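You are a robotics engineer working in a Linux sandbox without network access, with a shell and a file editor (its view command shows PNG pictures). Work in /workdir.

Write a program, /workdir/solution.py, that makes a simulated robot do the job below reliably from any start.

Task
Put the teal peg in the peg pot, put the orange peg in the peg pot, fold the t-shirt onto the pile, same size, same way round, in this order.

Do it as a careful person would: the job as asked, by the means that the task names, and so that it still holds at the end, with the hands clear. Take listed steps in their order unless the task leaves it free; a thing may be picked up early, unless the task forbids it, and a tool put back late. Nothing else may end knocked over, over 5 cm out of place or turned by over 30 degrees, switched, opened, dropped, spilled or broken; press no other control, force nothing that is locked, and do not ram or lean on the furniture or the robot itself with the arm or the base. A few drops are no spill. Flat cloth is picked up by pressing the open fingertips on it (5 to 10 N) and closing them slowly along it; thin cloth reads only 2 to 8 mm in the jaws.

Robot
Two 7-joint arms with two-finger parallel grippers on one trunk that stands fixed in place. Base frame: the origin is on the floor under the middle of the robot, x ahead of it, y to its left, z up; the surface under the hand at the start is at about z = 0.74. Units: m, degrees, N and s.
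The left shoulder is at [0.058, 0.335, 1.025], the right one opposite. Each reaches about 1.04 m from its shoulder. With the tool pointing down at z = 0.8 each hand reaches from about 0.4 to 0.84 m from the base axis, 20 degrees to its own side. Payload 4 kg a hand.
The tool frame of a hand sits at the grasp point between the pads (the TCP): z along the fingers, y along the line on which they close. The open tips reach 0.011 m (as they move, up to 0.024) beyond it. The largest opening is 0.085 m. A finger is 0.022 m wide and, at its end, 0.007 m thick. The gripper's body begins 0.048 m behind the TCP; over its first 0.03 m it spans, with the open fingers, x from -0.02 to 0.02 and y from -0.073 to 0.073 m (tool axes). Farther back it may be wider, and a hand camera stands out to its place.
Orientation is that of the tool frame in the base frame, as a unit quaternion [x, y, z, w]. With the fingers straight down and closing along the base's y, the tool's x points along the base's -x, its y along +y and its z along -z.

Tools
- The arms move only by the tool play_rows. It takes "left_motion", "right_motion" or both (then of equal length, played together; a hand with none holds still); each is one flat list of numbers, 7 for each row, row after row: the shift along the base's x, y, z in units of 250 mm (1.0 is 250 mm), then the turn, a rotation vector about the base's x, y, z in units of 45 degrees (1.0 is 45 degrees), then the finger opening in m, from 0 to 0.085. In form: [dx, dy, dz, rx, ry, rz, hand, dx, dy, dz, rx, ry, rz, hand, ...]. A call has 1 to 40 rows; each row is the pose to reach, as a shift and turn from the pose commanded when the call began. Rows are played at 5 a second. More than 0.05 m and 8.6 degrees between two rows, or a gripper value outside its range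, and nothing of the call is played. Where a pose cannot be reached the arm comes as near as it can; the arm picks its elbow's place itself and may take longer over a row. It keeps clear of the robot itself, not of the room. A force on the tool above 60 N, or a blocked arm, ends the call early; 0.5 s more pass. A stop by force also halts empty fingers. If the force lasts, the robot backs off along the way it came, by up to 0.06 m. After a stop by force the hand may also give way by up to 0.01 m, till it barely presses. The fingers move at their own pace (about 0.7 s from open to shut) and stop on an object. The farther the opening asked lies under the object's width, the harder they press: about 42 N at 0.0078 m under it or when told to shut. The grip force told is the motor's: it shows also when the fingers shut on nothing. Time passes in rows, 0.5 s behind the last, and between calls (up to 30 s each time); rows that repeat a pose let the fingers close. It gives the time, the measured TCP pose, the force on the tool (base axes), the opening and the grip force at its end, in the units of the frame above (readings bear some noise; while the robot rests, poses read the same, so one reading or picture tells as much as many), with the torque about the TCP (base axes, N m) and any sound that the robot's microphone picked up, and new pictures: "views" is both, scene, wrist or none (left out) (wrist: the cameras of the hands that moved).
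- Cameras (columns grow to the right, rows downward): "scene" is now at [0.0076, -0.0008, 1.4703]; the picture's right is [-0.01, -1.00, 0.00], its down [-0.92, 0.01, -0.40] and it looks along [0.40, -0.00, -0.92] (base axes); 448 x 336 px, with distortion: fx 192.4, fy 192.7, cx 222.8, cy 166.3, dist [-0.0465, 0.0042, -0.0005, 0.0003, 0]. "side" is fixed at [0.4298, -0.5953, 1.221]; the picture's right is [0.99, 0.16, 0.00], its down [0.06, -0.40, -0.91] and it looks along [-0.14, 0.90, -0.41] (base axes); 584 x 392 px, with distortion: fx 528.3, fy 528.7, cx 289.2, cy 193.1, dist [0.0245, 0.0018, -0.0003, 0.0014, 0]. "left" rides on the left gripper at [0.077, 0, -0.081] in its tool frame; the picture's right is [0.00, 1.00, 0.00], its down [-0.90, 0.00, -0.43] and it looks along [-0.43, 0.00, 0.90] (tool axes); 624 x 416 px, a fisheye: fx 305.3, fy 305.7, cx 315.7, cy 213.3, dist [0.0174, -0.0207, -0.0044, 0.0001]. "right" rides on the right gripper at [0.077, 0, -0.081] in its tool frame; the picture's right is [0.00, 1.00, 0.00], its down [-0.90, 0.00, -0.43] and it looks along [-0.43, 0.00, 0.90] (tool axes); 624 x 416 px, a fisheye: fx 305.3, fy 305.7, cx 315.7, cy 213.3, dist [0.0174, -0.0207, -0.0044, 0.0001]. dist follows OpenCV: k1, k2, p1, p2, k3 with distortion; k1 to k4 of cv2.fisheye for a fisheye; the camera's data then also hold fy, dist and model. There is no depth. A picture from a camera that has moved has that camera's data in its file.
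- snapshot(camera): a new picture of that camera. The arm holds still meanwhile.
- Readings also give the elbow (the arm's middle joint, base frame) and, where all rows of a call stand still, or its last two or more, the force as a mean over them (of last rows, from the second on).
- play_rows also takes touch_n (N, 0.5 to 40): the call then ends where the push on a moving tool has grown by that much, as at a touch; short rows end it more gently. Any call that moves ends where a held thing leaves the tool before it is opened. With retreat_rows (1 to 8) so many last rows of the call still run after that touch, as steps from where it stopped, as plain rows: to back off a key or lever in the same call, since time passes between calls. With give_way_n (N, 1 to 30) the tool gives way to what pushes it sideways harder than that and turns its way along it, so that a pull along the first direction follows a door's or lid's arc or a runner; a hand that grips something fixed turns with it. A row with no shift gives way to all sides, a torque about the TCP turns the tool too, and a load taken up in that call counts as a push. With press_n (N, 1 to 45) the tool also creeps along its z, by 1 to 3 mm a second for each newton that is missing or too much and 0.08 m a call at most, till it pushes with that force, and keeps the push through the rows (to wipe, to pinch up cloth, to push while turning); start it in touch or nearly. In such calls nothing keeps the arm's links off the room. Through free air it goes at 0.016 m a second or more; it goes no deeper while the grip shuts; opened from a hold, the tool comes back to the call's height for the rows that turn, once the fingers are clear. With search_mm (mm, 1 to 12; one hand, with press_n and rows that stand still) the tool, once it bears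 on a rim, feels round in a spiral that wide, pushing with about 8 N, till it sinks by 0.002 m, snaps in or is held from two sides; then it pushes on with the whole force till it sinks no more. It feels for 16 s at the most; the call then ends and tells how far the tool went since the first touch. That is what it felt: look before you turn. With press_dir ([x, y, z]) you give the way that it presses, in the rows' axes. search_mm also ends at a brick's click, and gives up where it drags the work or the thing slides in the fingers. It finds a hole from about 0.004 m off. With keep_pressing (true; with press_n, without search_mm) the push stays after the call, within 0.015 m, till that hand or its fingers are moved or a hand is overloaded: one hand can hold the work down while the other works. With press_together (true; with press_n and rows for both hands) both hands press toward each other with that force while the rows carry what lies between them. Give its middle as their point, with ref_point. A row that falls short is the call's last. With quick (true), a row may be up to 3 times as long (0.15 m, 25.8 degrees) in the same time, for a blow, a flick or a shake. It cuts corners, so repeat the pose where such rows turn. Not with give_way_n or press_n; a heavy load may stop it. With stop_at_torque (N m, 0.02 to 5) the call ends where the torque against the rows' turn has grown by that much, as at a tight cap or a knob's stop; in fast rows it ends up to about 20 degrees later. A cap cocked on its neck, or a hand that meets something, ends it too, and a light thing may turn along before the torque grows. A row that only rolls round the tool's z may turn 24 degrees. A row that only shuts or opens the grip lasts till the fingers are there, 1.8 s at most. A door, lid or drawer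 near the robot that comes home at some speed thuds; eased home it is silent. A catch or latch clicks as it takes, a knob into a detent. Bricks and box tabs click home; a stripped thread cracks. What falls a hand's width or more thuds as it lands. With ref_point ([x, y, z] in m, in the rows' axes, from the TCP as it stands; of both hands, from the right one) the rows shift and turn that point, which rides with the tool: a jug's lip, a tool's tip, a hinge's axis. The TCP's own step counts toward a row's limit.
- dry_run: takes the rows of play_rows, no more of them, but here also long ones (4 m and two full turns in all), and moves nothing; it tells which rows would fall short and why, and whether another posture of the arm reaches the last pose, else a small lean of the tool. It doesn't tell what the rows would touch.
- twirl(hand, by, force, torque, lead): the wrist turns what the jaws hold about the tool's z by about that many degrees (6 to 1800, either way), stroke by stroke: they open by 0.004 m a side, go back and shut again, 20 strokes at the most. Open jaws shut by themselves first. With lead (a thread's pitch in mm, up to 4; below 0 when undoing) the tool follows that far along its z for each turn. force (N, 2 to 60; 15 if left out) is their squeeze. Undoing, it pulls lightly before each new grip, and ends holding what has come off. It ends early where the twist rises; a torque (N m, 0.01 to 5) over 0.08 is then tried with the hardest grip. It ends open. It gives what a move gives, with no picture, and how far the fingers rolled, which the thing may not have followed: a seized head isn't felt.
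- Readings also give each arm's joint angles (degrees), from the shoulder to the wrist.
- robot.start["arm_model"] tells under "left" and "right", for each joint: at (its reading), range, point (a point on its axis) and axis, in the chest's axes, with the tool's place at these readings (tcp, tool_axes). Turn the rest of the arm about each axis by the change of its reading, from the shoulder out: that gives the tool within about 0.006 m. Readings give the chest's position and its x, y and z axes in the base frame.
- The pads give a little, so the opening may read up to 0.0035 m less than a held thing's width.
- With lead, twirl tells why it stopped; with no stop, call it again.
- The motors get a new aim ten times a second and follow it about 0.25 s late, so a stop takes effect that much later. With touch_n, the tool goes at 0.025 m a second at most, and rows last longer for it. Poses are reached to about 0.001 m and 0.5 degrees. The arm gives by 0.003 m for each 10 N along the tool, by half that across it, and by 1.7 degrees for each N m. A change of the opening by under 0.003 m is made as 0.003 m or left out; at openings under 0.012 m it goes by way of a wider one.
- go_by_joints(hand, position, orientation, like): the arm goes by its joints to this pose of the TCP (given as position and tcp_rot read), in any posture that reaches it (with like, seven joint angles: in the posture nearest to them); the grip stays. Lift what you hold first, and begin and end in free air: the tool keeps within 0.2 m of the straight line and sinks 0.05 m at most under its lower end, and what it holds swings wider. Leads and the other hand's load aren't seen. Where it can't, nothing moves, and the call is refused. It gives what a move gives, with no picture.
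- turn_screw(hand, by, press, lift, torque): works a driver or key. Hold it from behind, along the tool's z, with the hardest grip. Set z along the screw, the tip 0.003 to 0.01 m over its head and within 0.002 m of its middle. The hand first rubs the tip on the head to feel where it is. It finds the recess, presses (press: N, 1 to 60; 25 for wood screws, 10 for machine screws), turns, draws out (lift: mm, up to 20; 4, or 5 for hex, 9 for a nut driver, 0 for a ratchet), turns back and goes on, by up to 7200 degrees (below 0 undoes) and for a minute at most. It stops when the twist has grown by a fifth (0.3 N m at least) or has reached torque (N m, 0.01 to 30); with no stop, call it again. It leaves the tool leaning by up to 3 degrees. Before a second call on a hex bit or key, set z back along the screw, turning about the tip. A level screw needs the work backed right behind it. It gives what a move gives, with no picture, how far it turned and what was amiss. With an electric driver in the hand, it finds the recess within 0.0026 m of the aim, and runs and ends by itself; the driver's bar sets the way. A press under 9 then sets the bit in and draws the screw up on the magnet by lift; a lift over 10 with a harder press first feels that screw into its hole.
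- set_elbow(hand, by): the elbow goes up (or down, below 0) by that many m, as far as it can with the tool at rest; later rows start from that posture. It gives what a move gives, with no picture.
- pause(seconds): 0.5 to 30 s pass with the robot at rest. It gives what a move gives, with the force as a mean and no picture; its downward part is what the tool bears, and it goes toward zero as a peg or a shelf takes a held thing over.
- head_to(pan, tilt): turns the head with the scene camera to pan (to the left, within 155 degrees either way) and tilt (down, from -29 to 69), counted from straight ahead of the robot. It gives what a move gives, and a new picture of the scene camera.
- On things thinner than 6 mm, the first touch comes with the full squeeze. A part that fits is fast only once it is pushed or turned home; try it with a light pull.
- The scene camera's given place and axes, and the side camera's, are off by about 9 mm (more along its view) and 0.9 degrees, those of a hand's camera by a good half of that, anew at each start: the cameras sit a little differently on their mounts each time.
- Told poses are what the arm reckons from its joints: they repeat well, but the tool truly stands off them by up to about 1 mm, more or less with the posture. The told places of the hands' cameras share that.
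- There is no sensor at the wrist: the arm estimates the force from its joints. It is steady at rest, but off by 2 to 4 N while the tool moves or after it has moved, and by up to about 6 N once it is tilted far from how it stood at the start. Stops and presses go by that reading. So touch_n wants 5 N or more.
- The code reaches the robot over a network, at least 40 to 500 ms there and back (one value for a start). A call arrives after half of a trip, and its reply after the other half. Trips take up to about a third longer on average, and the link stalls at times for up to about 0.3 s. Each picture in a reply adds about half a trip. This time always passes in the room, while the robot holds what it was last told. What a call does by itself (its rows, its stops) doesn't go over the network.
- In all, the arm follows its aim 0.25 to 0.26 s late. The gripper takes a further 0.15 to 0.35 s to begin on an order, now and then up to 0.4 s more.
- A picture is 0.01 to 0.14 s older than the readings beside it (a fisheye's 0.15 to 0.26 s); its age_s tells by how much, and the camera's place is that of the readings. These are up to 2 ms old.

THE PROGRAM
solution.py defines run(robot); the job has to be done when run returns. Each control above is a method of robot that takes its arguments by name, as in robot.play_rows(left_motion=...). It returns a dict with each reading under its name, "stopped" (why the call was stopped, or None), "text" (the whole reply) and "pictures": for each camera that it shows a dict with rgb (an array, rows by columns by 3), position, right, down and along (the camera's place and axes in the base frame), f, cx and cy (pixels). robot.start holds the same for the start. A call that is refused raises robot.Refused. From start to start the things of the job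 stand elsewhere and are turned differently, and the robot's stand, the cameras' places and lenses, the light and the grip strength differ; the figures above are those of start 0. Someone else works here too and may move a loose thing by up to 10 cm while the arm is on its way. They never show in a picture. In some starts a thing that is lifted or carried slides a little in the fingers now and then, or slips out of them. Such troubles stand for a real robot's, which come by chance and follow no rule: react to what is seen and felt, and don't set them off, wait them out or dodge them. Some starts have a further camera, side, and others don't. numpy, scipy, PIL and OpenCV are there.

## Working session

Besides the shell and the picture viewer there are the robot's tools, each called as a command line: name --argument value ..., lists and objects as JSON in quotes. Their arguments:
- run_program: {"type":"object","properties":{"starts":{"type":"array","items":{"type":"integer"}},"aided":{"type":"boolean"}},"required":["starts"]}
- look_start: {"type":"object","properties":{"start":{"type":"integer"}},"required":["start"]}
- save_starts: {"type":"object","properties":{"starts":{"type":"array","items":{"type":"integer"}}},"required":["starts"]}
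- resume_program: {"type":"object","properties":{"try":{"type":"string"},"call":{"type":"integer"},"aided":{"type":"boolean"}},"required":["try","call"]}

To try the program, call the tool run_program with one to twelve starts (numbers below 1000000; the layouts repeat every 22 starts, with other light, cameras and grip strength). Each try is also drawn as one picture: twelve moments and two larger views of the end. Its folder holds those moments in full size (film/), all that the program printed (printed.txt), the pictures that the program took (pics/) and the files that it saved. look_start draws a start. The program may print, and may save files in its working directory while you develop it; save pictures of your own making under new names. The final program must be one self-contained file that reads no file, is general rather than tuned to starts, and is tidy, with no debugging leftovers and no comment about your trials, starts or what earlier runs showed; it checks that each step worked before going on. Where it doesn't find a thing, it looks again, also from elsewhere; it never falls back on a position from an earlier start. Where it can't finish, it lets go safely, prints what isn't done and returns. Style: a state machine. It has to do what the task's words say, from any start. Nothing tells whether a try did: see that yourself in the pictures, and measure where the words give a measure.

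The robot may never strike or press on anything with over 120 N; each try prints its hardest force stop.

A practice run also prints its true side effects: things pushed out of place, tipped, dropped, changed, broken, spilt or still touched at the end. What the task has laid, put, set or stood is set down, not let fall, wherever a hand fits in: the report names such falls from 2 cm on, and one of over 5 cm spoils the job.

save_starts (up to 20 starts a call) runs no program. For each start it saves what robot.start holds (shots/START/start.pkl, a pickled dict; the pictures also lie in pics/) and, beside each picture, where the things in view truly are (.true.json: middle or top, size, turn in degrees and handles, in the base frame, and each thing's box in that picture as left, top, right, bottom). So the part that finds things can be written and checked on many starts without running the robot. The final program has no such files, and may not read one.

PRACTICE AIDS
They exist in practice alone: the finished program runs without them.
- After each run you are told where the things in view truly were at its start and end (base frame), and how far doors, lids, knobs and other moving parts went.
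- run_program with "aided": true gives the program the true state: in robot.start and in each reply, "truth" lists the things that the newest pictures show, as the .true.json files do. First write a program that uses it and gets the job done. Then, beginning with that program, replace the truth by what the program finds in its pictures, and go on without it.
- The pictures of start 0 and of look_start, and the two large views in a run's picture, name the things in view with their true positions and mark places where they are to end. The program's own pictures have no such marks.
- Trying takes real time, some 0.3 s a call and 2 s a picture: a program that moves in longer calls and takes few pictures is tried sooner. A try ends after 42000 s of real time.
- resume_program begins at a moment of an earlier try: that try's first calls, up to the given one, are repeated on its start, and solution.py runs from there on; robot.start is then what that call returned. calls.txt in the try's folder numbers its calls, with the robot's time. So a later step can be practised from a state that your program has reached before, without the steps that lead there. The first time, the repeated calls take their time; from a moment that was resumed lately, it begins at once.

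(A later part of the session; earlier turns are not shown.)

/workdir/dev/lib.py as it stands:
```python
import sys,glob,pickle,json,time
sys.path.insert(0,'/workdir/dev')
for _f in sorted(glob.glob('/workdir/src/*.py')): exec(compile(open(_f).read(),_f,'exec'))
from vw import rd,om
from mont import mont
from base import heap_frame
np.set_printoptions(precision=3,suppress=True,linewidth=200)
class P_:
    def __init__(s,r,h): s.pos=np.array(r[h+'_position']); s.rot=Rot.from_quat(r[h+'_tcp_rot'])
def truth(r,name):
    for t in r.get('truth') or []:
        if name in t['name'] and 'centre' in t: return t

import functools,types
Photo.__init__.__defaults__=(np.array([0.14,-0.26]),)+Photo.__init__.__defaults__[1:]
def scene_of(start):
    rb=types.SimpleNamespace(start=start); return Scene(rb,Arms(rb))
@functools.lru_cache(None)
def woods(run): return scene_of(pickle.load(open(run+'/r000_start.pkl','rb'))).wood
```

View /workdir/tmp/a.png

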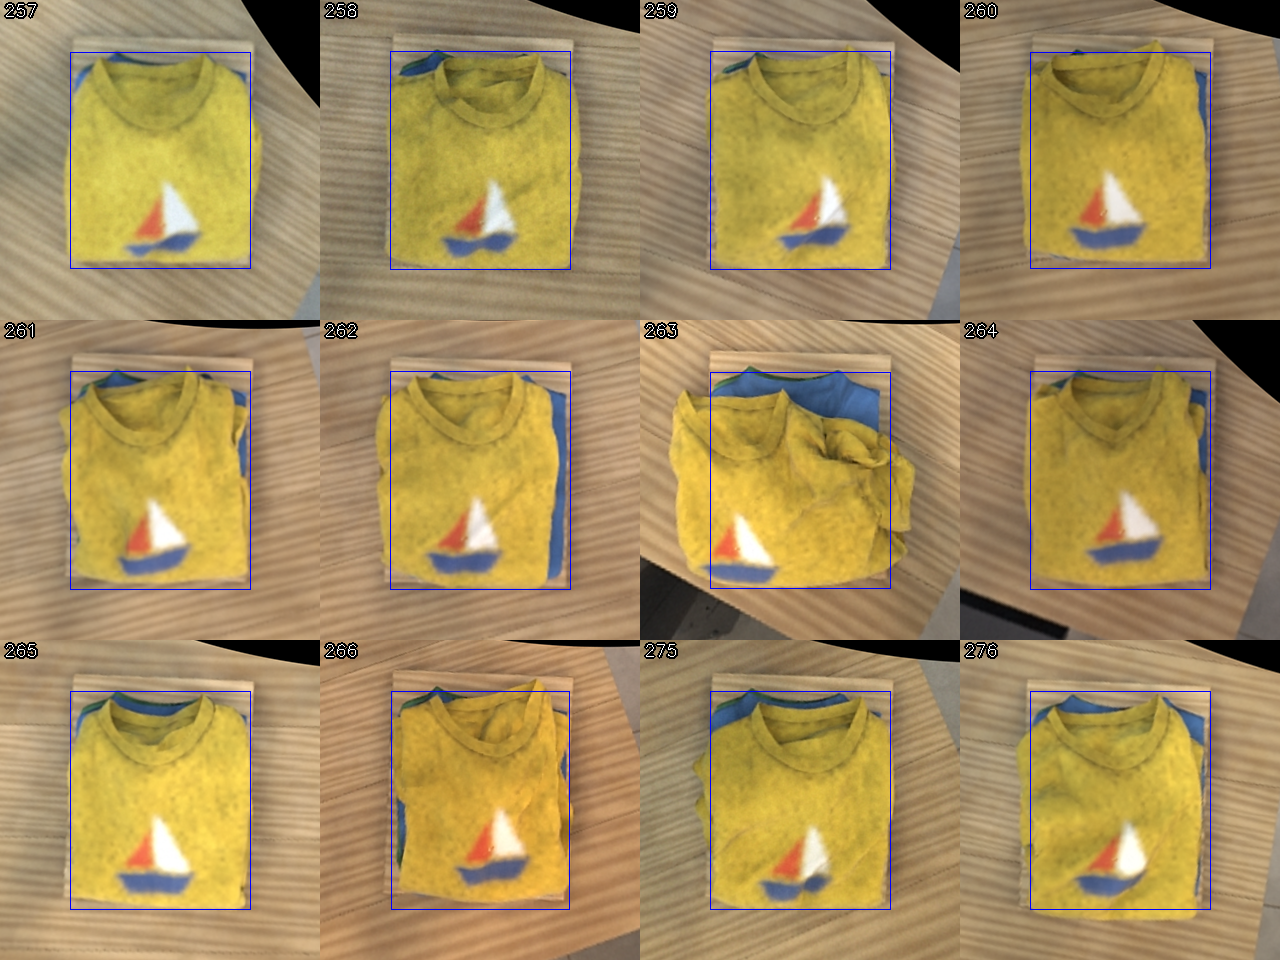

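```bash
cd /workdir && cat src/50_handling.py src/55_folding.py
```

```text
# ---------------------------------------------------------------- handling

PEG_OPENING, PEG_TIPS = 0.036, TABLE + 0.008
PINCH_OPENING, PINCH_FORCE = 0.03, 8.0
SCOOP_OPENING, SCOOP_BITE, SCOOP_LEAN, SCOOP_ROLL = 0.05, 0.04, 10, 12
ANY_CLOTH, TWO_LAYERS, FOUR_LAYERS, ALL_LAYERS = 0.0003, 0.0012, 0.0028, 0.005
HANDS_APART = 0.13


@dataclass(frozen=True, eq=False)
class Grip:
    """An open pose on cloth, and the way from there into the cloth.

    A scooping hand goes that way while it shuts, and leans that way by `roll` degrees:
    its inner finger stays in place, so that it doesn't drag the cloth.
    """
    pose: Pose
    inward: np.ndarray
    scoops: bool = False
    roll: float = 0.0

    @property
    def taken(self):
        """The point of the cloth that will hang from the shut jaws."""
        return self.pose.tips[:2] + self.inward * self.pose.grip / 2

    def scooping(self):
        return replace(self, scoops=True)

    def shut(self, pose):
        """Where the hand ends that begins to shut at this pose."""
        if not self.scoops:
            return pose.but(grip=0.0)
        sink = max(abs(pose.rot.apply([0, pose.grip / 2, 0])[2]) - 0.001, 0)
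        point = pose.tips + at(self.inward * pose.grip / 2, -sink)
        return Pose.bringing(TIPS, point, pose.yaw, pose.lean + self.inward * self.roll, 0.0)

    def deeper(self):
        return replace(self, pose=self.pose.but(grip=self.pose.grip + 0.005).moved(at(self.inward * 0.005, 0)))


class Handling:
    """What the hands do to pegs and cloth."""

    def __init__(self, arms, scene):
        self.arms, self.scene = arms, scene

    def holds_peg(self, hand):
        return self.arms.is_shut(hand) and 0.008 < self.arms.width(hand) < 0.028

    def take_peg(self, hand, peg):
        """Grips a peg across, where the fingers have most room beside the pot, and lifts it.

        Gives the peg's middle in the tool frame, or None if the hand is empty.
        """
        arms = self.arms
        finger = PEG_OPENING / 2 + 2 * FINGER_THICKNESS
        ahead, left = np.meshgrid([-FINGER_WIDTH / 2, 0, FINGER_WIDTH / 2], [-finger, finger])

        def merit(shift):
            return min(self.scene.pot.distance(peg.frame.point(ahead + shift, left)).min(), 0.008) - 0.1 * abs(shift)

        point = at(peg.frame.point(max(np.linspace(-0.02, 0.02, 21), key=merit), 0), PEG_TIPS)
        outward = arms.easy_yaw(hand, point) + 25 * SIDE[hand]
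        grip = arms.standing(hand, point, arms.yaw_closing(hand, point, peg.frame.angle + 90, outward), PEG_OPENING)
        if arms.move(arms.raised(0.1, {hand: grip}), arms.raised(0.03, {hand: grip})):
            if arms.move({hand: grip}, step=0.01, touch_n=12) or arms.pose[hand].pos[2] < grip.pos[2] + 0.003:
                arms.move({hand: grip.but(grip=0.0)})
        if not self.holds_peg(hand):
            self.let_go({hand: PEG_OPENING})
            return None
        middle = grip.rot.inv().apply(at(peg.centre, PEG_MIDDLE) - grip.pos)
        arms.move(arms.raised(0.1, {hand: arms.pose[hand]}))
        return middle if self.holds_peg(hand) else None

    def set_peg(self, hand, middle, taken):
        """Sets the held peg, whose middle is given in the tool frame, down in the freer half of the pot."""
        arms, pot = self.arms, self.scene.pot
        place = max((pot.frame.point(ahead, 0) for ahead in (0.02, -0.02)),
                    key=lambda place: min([np.linalg.norm(place - other) for other in taken], default=0))
        yaw = arms.yaw_closing(hand, place, pot.frame.angle, arms.easy_yaw(hand, place))
        floor = arms.reaching(hand, at(place, POT_FLOOR + 0.008), yaw, 0.0, arms.pose[hand].lean, middle)
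        if not (arms.move(arms.raised(0.09, {hand: floor}), arms.raised(0.05, {hand: floor})) and self.holds_peg(hand)):
            return False
        arms.move({hand: floor.moved(UP * -0.008)}, step=0.01, touch_n=8)
        if arms.pose[hand].pos[2] > floor.pos[2] + 0.016:
            arms.move(arms.raised(0.09, {hand: floor}))
            return False
        self.let_go({hand: arms.width(hand) + 0.009})
        return True

    def let_go(self, openings):
        opened = {hand: self.arms.pose[hand].but(grip=opening) for hand, opening in openings.items()}
        self.arms.move(opened)
        self.arms.move(self.arms.raised(0.1, opened))

    def put_down(self):
        """Lowers whatever the hands still hold till it lies, and lets go of it."""
        arms = self.arms
        shut = {hand: pose for hand, pose in arms.pose.items() if arms.is_shut(hand)}
        if shut:
            arms.move({hand: pose.moved(UP * min(self.scene.level(pose.tips[:2]) + 0.01 - pose.tips[2], 0))
                       for hand, pose in shut.items()}, touch_n=10)
            self.let_go({hand: PEG_OPENING for hand in shut})

    def holds_cloth(self, hand, least=ANY_CLOTH):
        return self.arms.is_shut(hand) and self.arms.width(hand) > least

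    def at_edge(self, hand, edge, bite, like=None, lean=UPRIGHT, opening=PINCH_OPENING):
        """The grip that closes across an edge; `edge` is a frame on it that looks into the cloth."""
        point = edge.point(bite - opening / 2, 0)
        yaw = self.arms.yaw_closing(hand, point, edge.angle, like)
        pose = self.arms.standing(hand, at(point, self.scene.level(edge.origin) - 0.001), yaw, opening, lean)
        return Grip(pose, unit(edge.angle + wrap(pose.yaw + 90 - edge.angle, 180)))

    def around_edge(self, hand, edge, level):
        """The grip that takes all layers of a thick edge; it leans so that its outer finger is the lower."""
        point = edge.point(SCOOP_BITE - SCOOP_OPENING / 2, 0)
        yaw = self.arms.yaw_closing(hand, point, edge.angle)
        corners = [[x * FINGER_WIDTH / 2, y * (SCOOP_OPENING / 2 + FINGER_THICKNESS), tip_reach(SCOOP_OPENING)]
                   for x in (-1, 1) for y in (-1, 1)]
        for sideways in sorted(range(-50, 51, 2), key=abs):
            pose = Pose(at(point, level), yaw, edge.ahead * SCOOP_LEAN + edge.left * sideways, SCOOP_OPENING)
            tips = pose.rot.apply(corners)
            grip = Grip(pose.moved(at(-tips.mean(axis=0), -tips[:, 2].min() - 0.001)), edge.ahead, True, SCOOP_ROLL)
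            if self.arms.reaches(hand, grip.pose) and self.arms.reaches(hand, grip.shut(grip.pose)):
                return grip
        raise Stuck(f"the {hand} hand can't reach {np.round(point, 2)}")

    def has_room(self, grips):
        """Whether the hands stay clear of each other, and their fingers of the pot."""
        poses = [grip.pose for grip in grips.values()]
        bodies = [pose.tips - np.outer([0.08, 0.2, 0.33], pose.fingers) for pose in poses]
        if len(bodies) > 1 and np.linalg.norm(bodies[0][:, None] - bodies[1], axis=-1).min() < HANDS_APART:
            return False
        fingers = [pose.tips + pose.rot.apply([x * FINGER_WIDTH / 2, y * (pose.grip / 2 + 0.02), -z * 0.045])
                   for pose in poses for x in (-1, 1) for y in (-1, 0, 1) for z in (0, 1)]
        return self.scene.pot.distance(np.array(fingers)[:, :2]).min() > 0.002

    def pinch(self, grips, approach=0.11, wanted=TWO_LAYERS):
        """Presses the open fingertips on the cloth and shuts them, and gives the grips as they were made.

        A hand that gets too little tries farther in, and is then content with less.
        """
        arms, grips = self.arms, dict(grips)
        poses = {hand: grip.pose for hand, grip in grips.items()}
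        if not (self.has_room(grips) and arms.move(arms.raised(approach, poses), arms.raised(0.03, poses))):
            raise Slipped
        idle = {hand: arms.push(hand) for hand in poses}
        for least in (wanted, 0.8 * wanted, 0.6 * wanted):
            arms.move(arms.raised(0.006, poses), poses)
            pressing = {hand: pose.moved(UP * 0.0003 * max(arms.push(hand) - idle[hand] - PINCH_FORCE, -6))
                        for hand, pose in poses.items()}
            shut = {hand: grips[hand].shut(pose) for hand, pose in pressing.items()}
            settling = [shut, shut] if any(grip.scoops for grip in grips.values()) else []
            arms.move(pressing, shut, *settling, step=0.003)
            empty = [hand for hand in poses if not self.holds_cloth(hand, least)]
            if not empty:
                return grips
            grips.update({hand: grips[hand].deeper() for hand in empty})
            poses = {hand: grips[hand].pose for hand in empty}
            arms.move({hand: arms.pose[hand].moved(UP * 0.008) for hand in empty}, arms.raised(0.015, poses))
        self.let_go({hand: PINCH_OPENING for hand in grips})
        raise Slipped

    def carry(self, *stations, step=0.045):
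        """Takes pinched cloth through stations, and checks that it is still held at the last."""
        if not (self.arms.move(*stations, step=step) and all(self.holds_cloth(hand) for hand in stations[-1])):
            raise Slipped

    def swing(self, ends, height):
        """Folds: takes pinched edges over in flat arcs, which leave the cloth slack, to these poses."""
        def on_arc(hand, phase):
            start, end = self.arms.pose[hand], ends[hand]
            pose = start.toward(end, (1 - math.cos(phase)) / 2)
            rise = height * np.linalg.norm(end.tips - start.tips) / 2 * math.sin(phase)
            return self.arms.reaching(hand, pose.tips + UP * rise, pose.yaw, 0.0, pose.lean)

        phases = np.linspace(0, math.pi, 7)[1:-1]
        self.carry(*[{hand: on_arc(hand, phase) for hand in ends} for phase in phases], ends, step=0.04)

    def release(self, sweeps):
        """Opens, and sweeps the edges that stood up in the jaws flat by these level shifts."""
        lifted, opened, swept = {}, {}, {}
        for hand, sweep in sweeps.items():
            pose = self.arms.pose[hand]
            lifted[hand] = pose = pose.moved(UP * abs(pose.rot.apply([0, PINCH_OPENING / 2, 0])[2]))
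            opened[hand] = pose.but(grip=PINCH_OPENING)
            swept[hand] = self.arms.reaching(hand, pose.tips + sweep, pose.yaw, PINCH_OPENING, pose.lean)
        self.arms.move(lifted, opened, swept, self.arms.raised(0.05, swept))


# ---------------------------------------------------------------- folding

SHIRT_LENGTH, CUFF_SPAN, COLLAR_HEIGHT = 0.435, 0.445, 0.014
# How much cloth the round edge of a fold takes up.
SIDE_ROUNDING, END_ROUNDING = 0.003, 0.013
# How far the sides of the folded shirt fan out once it is folded across.
FANNING = 0.005
# How far several pinched layers stand out along the fingers before they bend.
STIFF_LENGTH = 0.025
# Jaws that read less than THIN hold only the very edge, and have that much farther to go.
THIN, THIN_ALLOWANCE = 0.0026, 0.008
# How much farther the hem's corner is drawn as it is swept flat.
HEM_DRAG = 0.011
# The room that the cloth and the hands need about a lane, as discs (ahead, to either side, radius).
ROOM_FACE_UP = [(0.03, 0.15, 0.05), (0.1, 0.16, 0.0), (0.17, 0.21, 0.03), (0.23, 0.21, 0.01), (0.28, 0.2, 0.0)]
ROOM_FACE_DOWN = [(0.0, 0.07, 0.0), (0.05, 0.15, 0.0), (0.12, 0.21, 0.04), (0.2, 0.17, 0.0), (0.27, 0.16, 0.0),
                  (0.34, 0.16, 0.0), (0.42, 0.16, 0.04)]


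class Folding:
    """The two-handed moves that make a heap into a folded t-shirt.

    A lane is a frame on the table that looks away from the robot; the shirt is laid along it.
    """

    def __init__(self, handling):
        self.handling, self.arms, self.scene = handling, handling.arms, handling.scene

    def along(self, lane, grips, *way, turn=0):
        """Stations over a lane, at points (ahead, to either side, height); the jaws close at `turn` to it."""
        def pose(hand, ahead, aside, height):
            yaw = grips[hand].pose.yaw
            point = at(lane.point(ahead, SIDE[hand] * aside), TABLE + height)
            return self.arms.reaching(hand, point, yaw + wrap(lane.angle + turn + 90 - yaw, 180), 0.0)

        return [{hand: pose(hand, *point) for hand in HANDS} for point in way]

    def lay_by_cuffs(self, heap, lane):
        """Lifts the heap by the cuffs, which stick out of it, and lays it with its hem toward the robot."""
        arms, handling, table = self.arms, self.handling, self.scene.table.frame
        cuffs = farthest_corners(heap, table.left)

        def grip(hand, twist):
            point = cuffs[hand].point(0.012, 0)
            yaw = arms.yaw_closing(hand, point, cuffs[hand].angle + 90 + twist, table.angle + 200 + 90 * SIDE[hand])
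            return Grip(arms.standing(hand, at(point, self.scene.level(point) + 0.0005), yaw, 0.04), cuffs[hand].ahead)

        for twists in sorted(product(range(-60, 61, 20), repeat=2), key=np.linalg.norm):
            grips = {hand: grip(hand, twist) for hand, twist in zip(HANDS, twists)}
            if handling.has_room(grips):
                break
        half = CUFF_SPAN / 2 - 0.011
        hanging = self.along(lane, grips, (0.05, 0.17, 0.336), (-0.02, half, 0.346))
        laying = self.along(lane, grips, (0.27, half, 0.11), (0.26, half - 0.02, 0.012))
        handling.pinch(grips, approach=0.2)
        handling.carry(*hanging)
        handling.carry(*laying, step=0.04)
        handling.let_go(both(lambda hand: PINCH_OPENING))

    def near_corners(self, shirt):
        """The grips on the corners of a hem that lies toward the robot; the jaws close across the hem."""
        left, right = (shirt.frame.point(*shirt.extreme([-1.5, SIDE[hand]], ahead=(0, 0.08))) for hand in HANDS)
        shirt = Spread(shirt.outline, Frame((left + right) / 2, heading(left - right) - 90))

        def grip(hand):
            side = SIDE[hand]
            end = shirt.end(-1, side * (np.linalg.norm(left - right) / 2 - 0.015))
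            edge = Frame(shirt.frame.point(end, side * (shirt.side(side, end + 0.025) - 0.009)), shirt.frame.angle)
            return self.handling.at_edge(hand, edge, 0.034, shirt.frame.angle + 90)

        return both(grip)

    def far_corner(self, shirt, hand):
        """The grip on that hand's corner of a hem that lies away from the robot; the jaws close across the side."""
        edge = shirt.flank(SIDE[hand], shirt.extreme([1, SIDE[hand]])[0] - 0.025, 90)
        return self.handling.at_edge(hand, edge, 0.026, lean=20 * shirt.frame.ahead)

    def lay_by_hem(self, shirt, lane, hem_is_near):
        """Hangs the shirt from the corners of its hem and draws it out, face down and collar toward the robot."""
        arms, handling = self.arms, self.handling
        grips = handling.pinch(self.near_corners(shirt) if hem_is_near else both(partial(self.far_corner, shirt)))
        half = np.linalg.norm(grips["left"].taken - grips["right"].taken) / 2 + 0.004
        end, turn = SHIRT_LENGTH - 0.022, 0 if hem_is_near else 90
        lift = at(shirt.frame.ahead * (0.04 if hem_is_near else -0.1), 0.2)
        lifted = {hand: arms.reaching(hand, pose.tips + lift, pose.yaw, 0.0) for hand, pose in arms.pose.items()}
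        handling.carry(lifted, *self.along(lane, grips, (0.04, half, 0.42), (-0.03, half, end + 0.025), turn=turn))
        handling.carry(*self.along(lane, grips, (end - 0.22, half, 0.23), (end - 0.03, half, 0.03),
                                   (end, half, 0.008), turn=turn))
        handling.release(both(lambda hand: at(lane.ahead * 0.03, 0)))

    def lay_by_shoulders(self, shirt, lane):
        """Hangs the shirt from its shoulders and draws it out once more, still face down."""
        handling, half, bite = self.handling, 0.13, 0.024
        grips = handling.pinch(both(lambda hand: handling.at_edge(
            hand, shirt.shoulder(SIDE[hand], half + 0.004), bite, shirt.frame.angle + 90)))
        end = 0.035 + bite
        hang = SHIRT_LENGTH - end + 0.025
        handling.carry(*self.along(lane, grips, (0.15, half, 0.22), (0.36, half, hang), (0.5, half, hang + 0.01)))
        handling.carry(*self.along(lane, grips, (end + 0.215, half, 0.22), (end + 0.025, half, 0.03),
                                   (end, half, 0.008)))
        handling.release(both(lambda hand: at(lane.ahead * -0.02, 0.008)))

    def fold_side(self, shirt, own, line, cuff_height):
        """Folds the side of the hand `own` in, about a line that far from the middle.

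        That hand takes the hem's corner, and the other one reaches across for the cuff.
        """
        arms, handling, frame = self.arms, self.handling, shirt.frame
        side, across = SIDE[own], OTHER[own]

        def mirrored(hand, grip, stretch):
            ahead, left = frame.local(grip.taken)
            out = min(2 * (line + SIDE_ROUNDING) - side * left, side * left)
            return frame.point(ahead + stretch, side * (out - THIN_ALLOWANCE * (arms.width(hand) < THIN)))

        sleeve = shirt.extreme([-0.2, side], ahead=(0.08, 0.14))[0] - 0.015
        cuff_edge = shirt.flank(side, sleeve, 50)
        along_arm = unit(arms.bearing(across, cuff_edge.origin))
        leaning = handling.at_edge(across, cuff_edge, 0.027, lean=36 * along_arm).pose
        arms.make_way_for(across)
        cuff = handling.pinch({across: handling.at_edge(across, cuff_edge, 0.028, leaning.yaw).scooping()})[across]
        arms.move({across: arms.reaching(across, arms.pose[across].tips + UP * 0.012, leaning.yaw, 0.0, leaning.lean)})
        hem = handling.pinch({own: self.far_corner(shirt, own).scooping()}, approach=0.2)[own]
        hem_end = at(mirrored(own, hem, 0.005) + side * HEM_DRAG * frame.left, TABLE + 0.01)
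        cuff_end = at(mirrored(across, cuff, -0.005), TABLE + cuff_height)
        handling.swing({own: arms.reaching(own, hem_end, hem.pose.yaw, 0.0, hem.pose.lean),
                        across: arms.reaching(across, cuff_end, leaning.yaw - side * 60, 0.0, leaning.lean * 0.3)}, 0.6)
        handling.release({own: at(-side * frame.left * 0.04, 0), across: at(-side * frame.left * 0.03, 0)})
        home = at(frame.point(sleeve, -side * 0.1), TABLE + 0.1)
        arms.move({across: arms.reaching(across, home, leaning.yaw, PINCH_OPENING, leaning.lean / 2),
                   **arms.rising([own], 0.92)})

    def fold_across(self, shirt, length, aside):
        """Folds the collar's half over the hem's half, to that length and with the collar so far to the left."""
        handling, frame = self.handling, shirt.frame
        yaw = frame.angle + (270 if frame.origin @ frame.left > 0 else 90)

        def grip(hand):
            left = SIDE[hand] * 0.069
            edge = Frame(frame.point(max(shirt.end(-1, left), COLLAR_HEIGHT), left), frame.angle)
            return handling.at_edge(hand, edge, 0.032, yaw, -SIDE[hand] * 12 * frame.left, opening=0.036).scooping()

        def folded(hand, grip):
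            ahead, left = frame.local(grip.taken)
            point = at(frame.point(2 * (length + END_ROUNDING) - ahead, left + aside), TABLE + 0.022)
            pose = self.arms.reaching(hand, point, grip.pose.yaw, 0.0, grip.pose.lean)
            sideways = (pose.fingers - grip.pose.fingers)[:2] @ frame.left
            return pose.moved(at(-STIFF_LENGTH * sideways * frame.left, 0))

        grips = handling.pinch(both(grip), wanted=FOUR_LAYERS)
        handling.swing({hand: folded(hand, grip) for hand, grip in grips.items()}, 0.55)
        handling.release(both(lambda hand: at(frame.ahead * 0.05, 0)))
```

```bash
cd /workdir && cat src/00_head.py src/57_stacking.py src/60_job.py
```

```text
"""Puts the teal and the orange peg into the peg pot, then folds the t-shirt onto the pile.

The job is a state machine (see Job). Each state looks, acts, checks what came of it and
names the state to go on with. Lengths are in m and angles in degrees, in the base frame.
"""
import math
from collections import Counter
from contextlib import suppress
from dataclasses import dataclass, replace
from functools import cached_property, partial
from itertools import product

import cv2
import numpy as np
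from scipy import ndimage, stats
from scipy.spatial.transform import Rotation as Rot


class Stuck(Exception):
    """The job can't go on; the text tells why."""


class Slipped(Exception):
    """A hand missed the cloth or lost it."""


# ---------------------------------------------------------------- stacking

CARRY_HEIGHT, LANDING_HEIGHTS = 0.12, (0.066, 0.03, 0.01)
CARRY_LEAN, MOST_LEAN = 35, 72
# Held on a slanting line, the shirt's ends droop less and land flatter.
BEST_SKEW, MOST_SKEW = 20, 30
# The share of the skew by which the shirt turns in the hands.
SKEW_TURN = 0.125
# How far the upper half creeps over the lower one for each hand that lies level as it lets go.
CREEP = 0.016
EDGE_SWEEP, LONGEST_PULL = 0.06, 0.13
# How far an edge that has just been gripped stretches before the shirt follows it.
GIVE = 0.014


class Transfer:
    """A way to carry the folded shirt onto the pile between both hands.

    The hands hold it on a line through its middle, which is turned from straight across
    by `skew` degrees. Where the hand `behind` can't reach far enough, the shirt is set down
    short by `shortfall` along that line, and the other hand pulls it the rest of the way.
    """

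    def __init__(self, handling, shirt, skew):
        self.arms, self.shirt, self.skew = handling.arms, shirt, skew
        pile = handling.scene.pile.frame
        angle = pile.angle - SKEW_TURN * skew
        self.goal = Frame(pile.origin - shirt.length / 2 * unit(angle), angle)
        self.behind = OTHER[self.arms.nearest(pile.origin)]
        self.grips = self.held = None
        self.shortfall = math.inf
        with suppress(Stuck):
            middle = shirt.frame.point(handling.scene.pile.length / 2, 0)
            self.grips = both(lambda hand: handling.around_edge(hand, shirt.edge(SIDE[hand], middle, skew), TABLE))
            self.plan({hand: grip.shut(grip.pose) for hand, grip in self.grips.items()})

    def plan(self, held):
        """Finds the least shortfall for hands that hold the shirt at these poses."""
        self.held = held
        self.shortfall = next(filter(self.within_reach, np.arange(0, LONGEST_PULL + 0.03, 0.004)), self.shortfall)

    def within_reach(self, shortfall):
        with suppress(Stuck):
            leans = [np.linalg.norm(pose.lean) for station in self.landing(shortfall) for pose in station.values()]
            return max(leans) < MOST_LEAN
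        return False

    def outward(self, hand, place=None):
        """The way from the shirt's middle to a hand."""
        return SIDE[hand] * unit((place or self.goal).angle + 90 + self.skew)

    def short_of_goal(self, shortfall):
        return Frame(self.goal.origin + shortfall * self.outward(self.behind), self.goal.angle)

    def rest_of_way(self):
        """The pull that makes up for the shortfall; lengthwise it is kept short, as it draws that end out."""
        ahead, left = self.goal.local(self.short_of_goal(self.shortfall).origin)
        return self.goal.origin - self.goal.point(0.7 * ahead, left)

    def holding(self, place, height):
        """The poses that have the shirt in that frame, so high over the pile's top."""
        def pose(hand):
            frame, held = self.shirt.frame, self.held[hand]
            point = at(place.point(*frame.local(held.tips[:2])), PILE_TOP + height)
            lean = -self.outward(hand, place) * CARRY_LEAN
            return self.arms.reaching(hand, point, held.yaw + place.angle - frame.angle, 0.0, lean)

        return both(pose)

    def flight(self):
        start, end = self.shirt.frame, self.short_of_goal(self.shortfall)
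        places = map(Frame, np.linspace(start.origin, end.origin, 5), np.linspace(start.angle, end.angle, 5))
        return [self.holding(place, CARRY_HEIGHT) for place in places]

    def landing(self, shortfall):
        return [self.holding(self.short_of_goal(shortfall), height) for height in LANDING_HEIGHTS]

    def creep(self):
        """How far to the left the upper half will creep; it goes the way that the fingers point."""
        pointing = sum(pose.fingers[:2] for pose in self.landing(self.shortfall)[-1].values())
        return CREEP * pointing @ self.goal.left


class Stacking:
    """The moves that bring the folded shirt onto the pile."""

    def __init__(self, handling):
        self.handling, self.arms = handling, handling.arms

    def best_transfer(self, shirt, most_skew=MOST_SKEW):
        transfers = [Transfer(self.handling, shirt, skew) for skew in range(most_skew, -most_skew - 1, -10)]
        transfer = min(transfers, key=lambda way: way.shortfall + 0.0005 * abs(abs(way.skew) - BEST_SKEW))
        if transfer.shortfall > LONGEST_PULL:
            raise Stuck("the hands can't both reach the pile")
        return transfer

    def carry_over(self, shirt, most_skew):
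        """Takes the shirt by both its sides and carries it, level, onto the pile."""
        handling, transfer = self.handling, self.best_transfer(shirt, most_skew)
        handling.pinch(transfer.grips, wanted=ALL_LAYERS)
        transfer.plan(dict(self.arms.pose))
        handling.carry(*transfer.flight(), step=0.035)
        handling.carry(*transfer.landing(transfer.shortfall), step=0.02)
        sweeps = both(lambda hand: at(transfer.outward(hand) * EDGE_SWEEP, 0))
        if transfer.shortfall > 0.006:
            handling.release({transfer.behind: sweeps[transfer.behind]})
            self.pull(OTHER[transfer.behind], transfer.rest_of_way())
        else:
            handling.release(sweeps)

    def shift(self, outline, shift):
        """Moves the shirt that lies on the pile, by the edge that looks the way it has to go.

        A finger that comes down beside the pile stays a little higher, so as not to push it.
        """
        edge = Spread(outline, Frame(outline.centre, heading(shift) - 90)).edge(1, outline.centre)
        level = PILE_TOP + 0.003 * (self.handling.scene.pile.distance(edge.point(-0.012, 0)) > 0)
        hand = self.arms.nearest(edge.origin)
        self.arms.make_way_for(hand)
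        self.handling.pinch({hand: self.handling.around_edge(hand, edge, level)}, wanted=ALL_LAYERS)
        self.pull(hand, shift, GIVE)

    def pull(self, hand, shift, give=0.0):
        """Draws the shirt over the pile by the lifted edge, which goes farther by `give` and comes back."""
        held, way = self.arms.pose[hand], unit(heading(shift))
        lift = 0.025 + 0.5 * min(np.linalg.norm(shift), 0.05)

        def station(by, height):
            point = at(held.tips[:2] + by, PILE_TOP + height)
            return {hand: self.arms.reaching(hand, point, held.yaw, 0.0, -way * CARRY_LEAN)}

        farthest = station(0.8 * shift + give * way, lift)
        settling = [farthest] if give else []
        self.handling.carry(station(0.2 * shift, lift), farthest, *settling, station(shift, 0.01), step=0.02)
        self.handling.release({hand: at(way * EDGE_SWEEP, 0)})


# ---------------------------------------------------------------- the job

TOLERANCE, MOST_OVERHANG, LEAST_SHIFT = 0.025, 0.015, 0.008
# How much farther the pile's round edges reach than they show from above.
PILE_BULGE = 0.003


class Job:
    """The state machine. Each state returns the next one, and the last returns None."""

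    ATTEMPTS = 6

    def __init__(self, robot):
        self.arms = Arms(robot)
        self.scene = Scene(robot, self.arms)
        self.handling = Handling(self.arms, self.scene)
        self.folding, self.stacking = Folding(self.handling), Stacking(self.handling)
        self.visits = Counter()
        self.potted = {}
        self.shirt = None
        self.stacked = False

    def run(self):
        state = self.survey
        while state:
            self.visits[state] += 1
            if self.visits[state] > self.ATTEMPTS:
                raise Stuck(f"the step {state.__name__} keeps failing")
            try:
                state = state()
            except Slipped:
                state = self.recover(state)

    def recover(self, state):
        """Lets go after a miss or a slip, and sees whether that step can be done again."""
        self.handling.put_down()
        if state in (self.spread_by_cuffs, self.straighten):
            return state
        self.shirt = self.scene.spread(self.shirt.frame, self.shirt.length)
        return self.first_ready(state)

    def first_ready(self, *states):
        """The first of these states for which the shirt lies as it must; failing all, it is hung up anew."""
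        shirt = self.shirt
        face_down = shirt.length > 0.33 and not self.scene.print_shows(shirt.outline)
        drawn_out = face_down and shirt.length > 0.39
        ready = {
            self.turn_over: shirt.length > 0.22 and shirt.span > 0.35 and 0.24 < shirt.width(0.15, 0.4) < 0.35,
            self.free_shoulders: face_down and shirt.width(0.7, 0.92) > 0.26,
            self.smooth_out: face_down and shirt.width(0.52, 0.92) > 0.2 and shirt.centred(0.52, 0.92).shoulders_out(),
            self.fold_left_side: drawn_out and shirt.span > 0.26,
            self.fold_right_side: drawn_out and shirt.local[:, 1].max() < 0.125,
            self.fold_across: drawn_out and shirt.span < 0.22,
            self.stack: shirt.length < 0.3 and shirt.span < 0.25,
        }
        return next((state for state in (*states, self.free_shoulders) if ready[state]), self.spread_by_cuffs)

    def not_done(self):
        pegs = [f"the {colour} peg isn't in the pot" for colour in PEGS if colour not in self.potted]
        return pegs if self.stacked else pegs + ["the t-shirt isn't folded neatly on the pile"]

    def survey(self):
        self.scene.overview()
        self.scene.calibrate("right")
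        self.scene.look_at_pile()
        self.scene.calibrate("left")
        self.scene.look_at_pot()
        return self.put_teal_peg

    def put_teal_peg(self):
        return self.put_orange_peg if self.put_peg("teal") else self.put_teal_peg

    def put_orange_peg(self):
        if not self.put_peg("orange"):
            return self.put_orange_peg
        self.scene.look_at_mat()
        return self.spread_by_cuffs

    def put_peg(self, colour):
        """Tries to put a peg into the pot, and tells whether it lies there now.

        A peg that meets the rim may have slid lengthwise in the fingers; it is tried farther either way.
        """
        scene, handling = self.scene, self.handling
        hand = self.arms.nearest(scene.pot.centre)
        middle = handling.take_peg(hand, scene.peg(colour, hand))
        if middle is None:
            return False
        for slid in (0, 0.007, -0.007, 0.014, -0.014, 0):
            if not handling.holds_peg(hand) or handling.set_peg(hand, middle + [slid, 0, 0], self.potted.values()):
                break
            scene.look_at_pot(hand, grip=0.0)
        else:
            raise Stuck(f"the {colour} peg doesn't go into the pot")
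        self.potted = scene.pegs_in_pot()
        return colour in self.potted

    def spread_by_cuffs(self):
        lane = self.scene.lane(ROOM_FACE_UP)
        self.folding.lay_by_cuffs(self.scene.heap(), lane)
        self.shirt = self.scene.spread(lane, 0.27)
        return self.first_ready(self.turn_over)

    def turn_over(self):
        return self.hang_by_hem(hem_is_near=True)

    def free_shoulders(self):
        """Hung up by the hem once more, a shoulder or the collar that lies tucked in falls free."""
        return self.hang_by_hem(hem_is_near=False)

    def hang_by_hem(self, hem_is_near):
        lane = self.scene.lane(ROOM_FACE_DOWN)
        self.folding.lay_by_hem(self.shirt, lane, hem_is_near)
        self.shirt = self.scene.spread(lane, SHIRT_LENGTH)
        return self.first_ready(self.smooth_out)

    def smooth_out(self):
        lane = self.scene.lane(ROOM_FACE_DOWN)
        self.folding.lay_by_shoulders(self.shirt.centred(0.52, 0.92), lane)
        shirt = self.scene.spread(lane, SHIRT_LENGTH).centred(0.52, 0.92)
        self.shirt = shirt.through_neck()
        tucked = shirt.collar is None or shirt.length < SHIRT_LENGTH - 0.01
        if tucked and self.visits[self.free_shoulders] < 3:
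            return self.first_ready(self.free_shoulders)
        smooth = shirt.width(0.52, 0.92) > 0.3 and abs(shirt.neck) < 0.025
        if smooth or self.visits[self.smooth_out] > 3:
            return self.first_ready(self.fold_left_side, self.smooth_out)
        return self.first_ready(self.smooth_out)

    def fold_left_side(self):
        self.folding.fold_side(self.shirt, "left", self.scene.pile.width / 2 - FANNING, 0.01)
        self.shirt = self.scene.spread(self.shirt.frame, self.shirt.length)
        return self.first_ready(self.fold_right_side, self.fold_left_side)

    def fold_right_side(self):
        """Makes up for half of what the left fold came out too wide or too narrow."""
        line = self.scene.pile.width / 2 - FANNING
        surplus = np.median([self.shirt.side(1, ahead) for ahead in np.linspace(0.06, 0.4, 9)]) - line
        self.folding.fold_side(self.shirt, "right", line - np.clip(surplus / 2, -0.005, 0.012), 0.022)
        self.shirt = self.scene.spread(self.shirt.frame, self.shirt.length)
        return self.first_ready(self.fold_across, self.fold_right_side)

    def fold_across(self):
        """Lays the upper half to a side, against its creep on the way to the pile and a collar that lies off."""
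        strip, length = self.shirt.centred(0.15, 0.9), self.scene.pile.length
        neck = strip.frame.local(self.shirt.frame.origin)[1]
        lopsided = np.sign(neck) * np.clip(abs(neck) - 0.008, 0, 0.012)
        creep = self.stacking.best_transfer(strip.beyond(length)).creep()
        self.folding.fold_across(strip, length, -creep - lopsided)
        self.shirt = self.scene.spread(Frame(strip.frame.point(length, 0), strip.frame.angle), length)
        return self.first_ready(self.stack, self.fold_across)

    def stack(self):
        self.scene.look_at_pile()
        self.stacking.carry_over(self.shirt.centred(0.15, 0.8), MOST_SKEW if self.visits[self.stack] == 1 else 10)
        return self.straighten

    def straighten(self):
        """Compares the shirt with the pile, and pulls it into place if it lies off."""
        pile, outline = self.scene.pile, self.scene.on_pile()
        if outline is None or pile.distance(outline.centre) > 0:
            return self.recover(self.stack)
        box = outline.box(pile.frame.angle)
        offset = pile.frame.local(box.centre)
        surplus = np.array([box.length - pile.length, box.width - pile.width])
        overhang, misfit = abs(offset) + surplus / 2 - PILE_BULGE, abs(offset) + abs(surplus) / 2
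        self.stacked = max(*misfit, *abs(surplus)) <= TOLERANCE
        astray = (overhang > MOST_OVERHANG) | (misfit > 0.75 * TOLERANCE)
        # The open end, at the collar, gives no hold: the shirt can be pulled only back or to a side.
        astray &= [offset[0] > LEAST_SHIFT, abs(offset[1]) > LEAST_SHIFT]
        if not astray.any() or self.visits[self.straighten] > 2:
            return self.finish
        axis = (misfit * astray).argmax()
        self.stacking.shift(outline, -offset[axis] * unit(pile.frame.angle + 90 * axis))
        return self.straighten

    def finish(self):
        """Makes sure that both pegs are still in the pot, and draws the hands back."""
        self.potted = self.scene.pegs_in_pot()
        for colour in PEGS:
            if colour not in self.potted:
                self.put_peg(colour)
                return self.finish
        self.arms.rest(*HANDS)
        return None


def run(robot):
    job = Job(robot)
    try:
        job.run()
    except (Stuck, robot.Refused) as reason:
        print("Giving up:", reason)
        with suppress(Stuck, robot.Refused):
            job.handling.put_down()
            job.arms.rest(*HANDS)
    for missing in job.not_done():
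        print("Not done:", missing)
```

```bash
cd /workdir && python dev/ev.py 034 "[263]" 5 all && cp tmp/a.png tmp/b263.png && cat runs/034_start263/printed.txt && ls runs/034_start263 && wc -l runs/034_start263/calls.txt
```

```text
Not done: the t-shirt isn't folded neatly on the pile
calls.txt
film
film.png
pics
printed.txt
solution.py
192 runs/034_start263/calls.txt
```

View /workdir/tmp/b263.png

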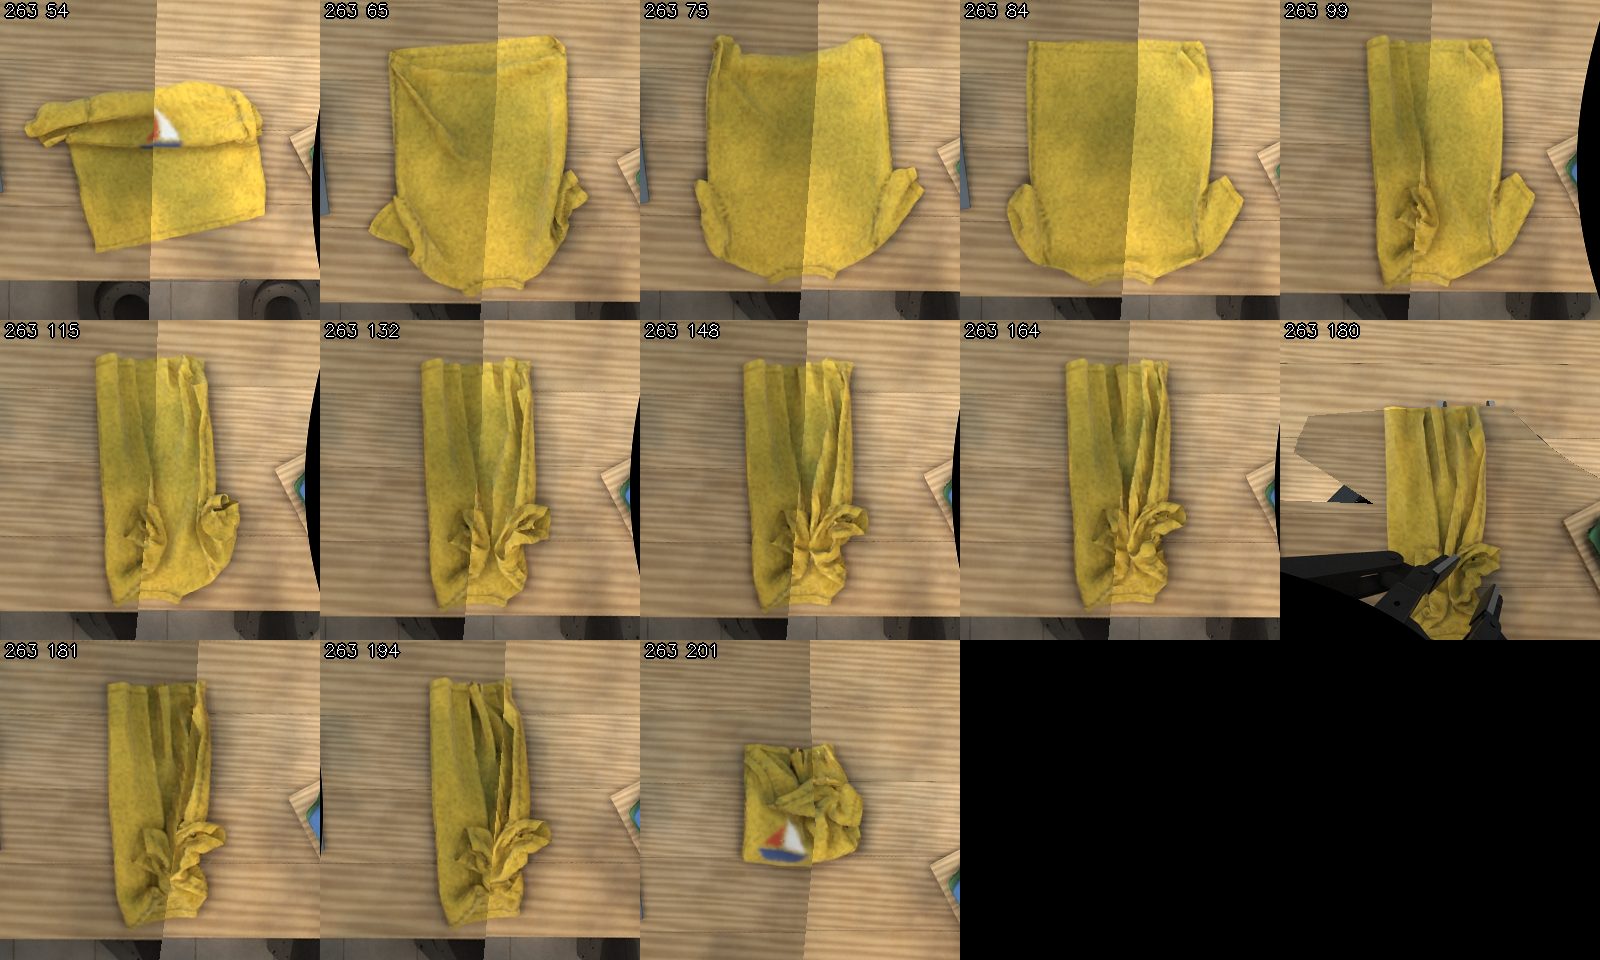

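```bash
cd /workdir && sed -n 84,135p runs/034_start263/calls.txt | cut -c1-260; ls runs/034_start263/pics | tr '\n' ' '
```

```text
84 266.5 s play_rows
85 267.9 s play_rows
86 273.2 s play_rows
87 281.1 s go_by_joints
88 282.3 s play_rows
89 286.6 s play_rows
90 287.9 s play_rows
91 290.4 s play_rows
92 293.4 s play_rows
93 298.7 s play_rows
94 299.9 s play_rows
95 302.3 s play_rows
96 305.7 s play_rows
97 308.0 s play_rows
98 309.6 s play_rows
99 311.0 s play_rows
100 315.4 s play_rows
101 323.3 s go_by_joints
102 324.5 s play_rows
103 329.0 s play_rows
104 330.2 s play_rows
105 332.7 s play_rows
106 335.4 s play_rows
107 341.4 s play_rows
108 342.6 s play_rows
109 345.0 s play_rows
110 348.2 s play_rows
111 350.2 s play_rows
112 351.7 s play_rows
113 353.2 s play_rows
114 357.4 s play_rows
115 365.5 s go_by_joints
116 366.6 s play_rows
117 371.0 s play_rows
118 372.1 s play_rows
119 374.7 s play_rows
120 377.0 s play_rows
121 382.5 s play_rows
122 383.7 s play_rows
123 386.1 s play_rows
124 387.8 s play_rows
125 389.0 s play_rows
126 390.5 s play_rows
127 392.0 s play_rows
128 398.5 s play_rows
129 403.4 s play_rows
130 406.5 s go_by_joints
131 411.1 s play_rows
132 412.2 s play_rows
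133 414.8 s play_rows
134 416.8 s play_rows
135 422.2 s play_rows
000_left.json 000_left.png 000_right.json 000_right.png 000_scene.json 000_scene.png 000_side.json 000_side.png 006_scene.json 006_scene.png 007_right.json 007_right.png 009_right.json 009_right.png 012_left.json 012_left.png 013_left.json 013_left.png 015_left.json 015_left.png 027_left.json 027_left.png 028_left.json 028_left.png 040_left.json 040_left.png 041_left.json 041_left.png 042_left.json 042_left.png 054_left.json 054_left.png 054_right.json 054_right.png 065_left.json 065_left.png 065_right.json 065_right.png 075_left.json 075_left.png 075_right.json 075_right.png 084_left.json 084_left.png 084_right.json 084_right.png 099_left.json 099_left.png 099_right.json 099_right.png 115_left.json 115_left.png 115_right.json 115_right.png 132_left.json 132_left.png 132_right.json 132_right.png 148_left.json 148_left.png 148_right.json 148_right.png 164_left.json 164_left.png 164_right.json 164_right.png 180_left.json 180_left.png 180_right.json 180_right.png 181_left.json 181_left.png 181_right.json 181_right.png 194_left.json 194_left.png 194_right.json 194_right.png 201_left.json 201_left.png 201_right.json 201_right.png 205_right.json 205_right.png 218_right.json 218_right.png 224_right.json 224_right.png 231_right.json 231_right.png 234_left.json 234_left.png 
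```

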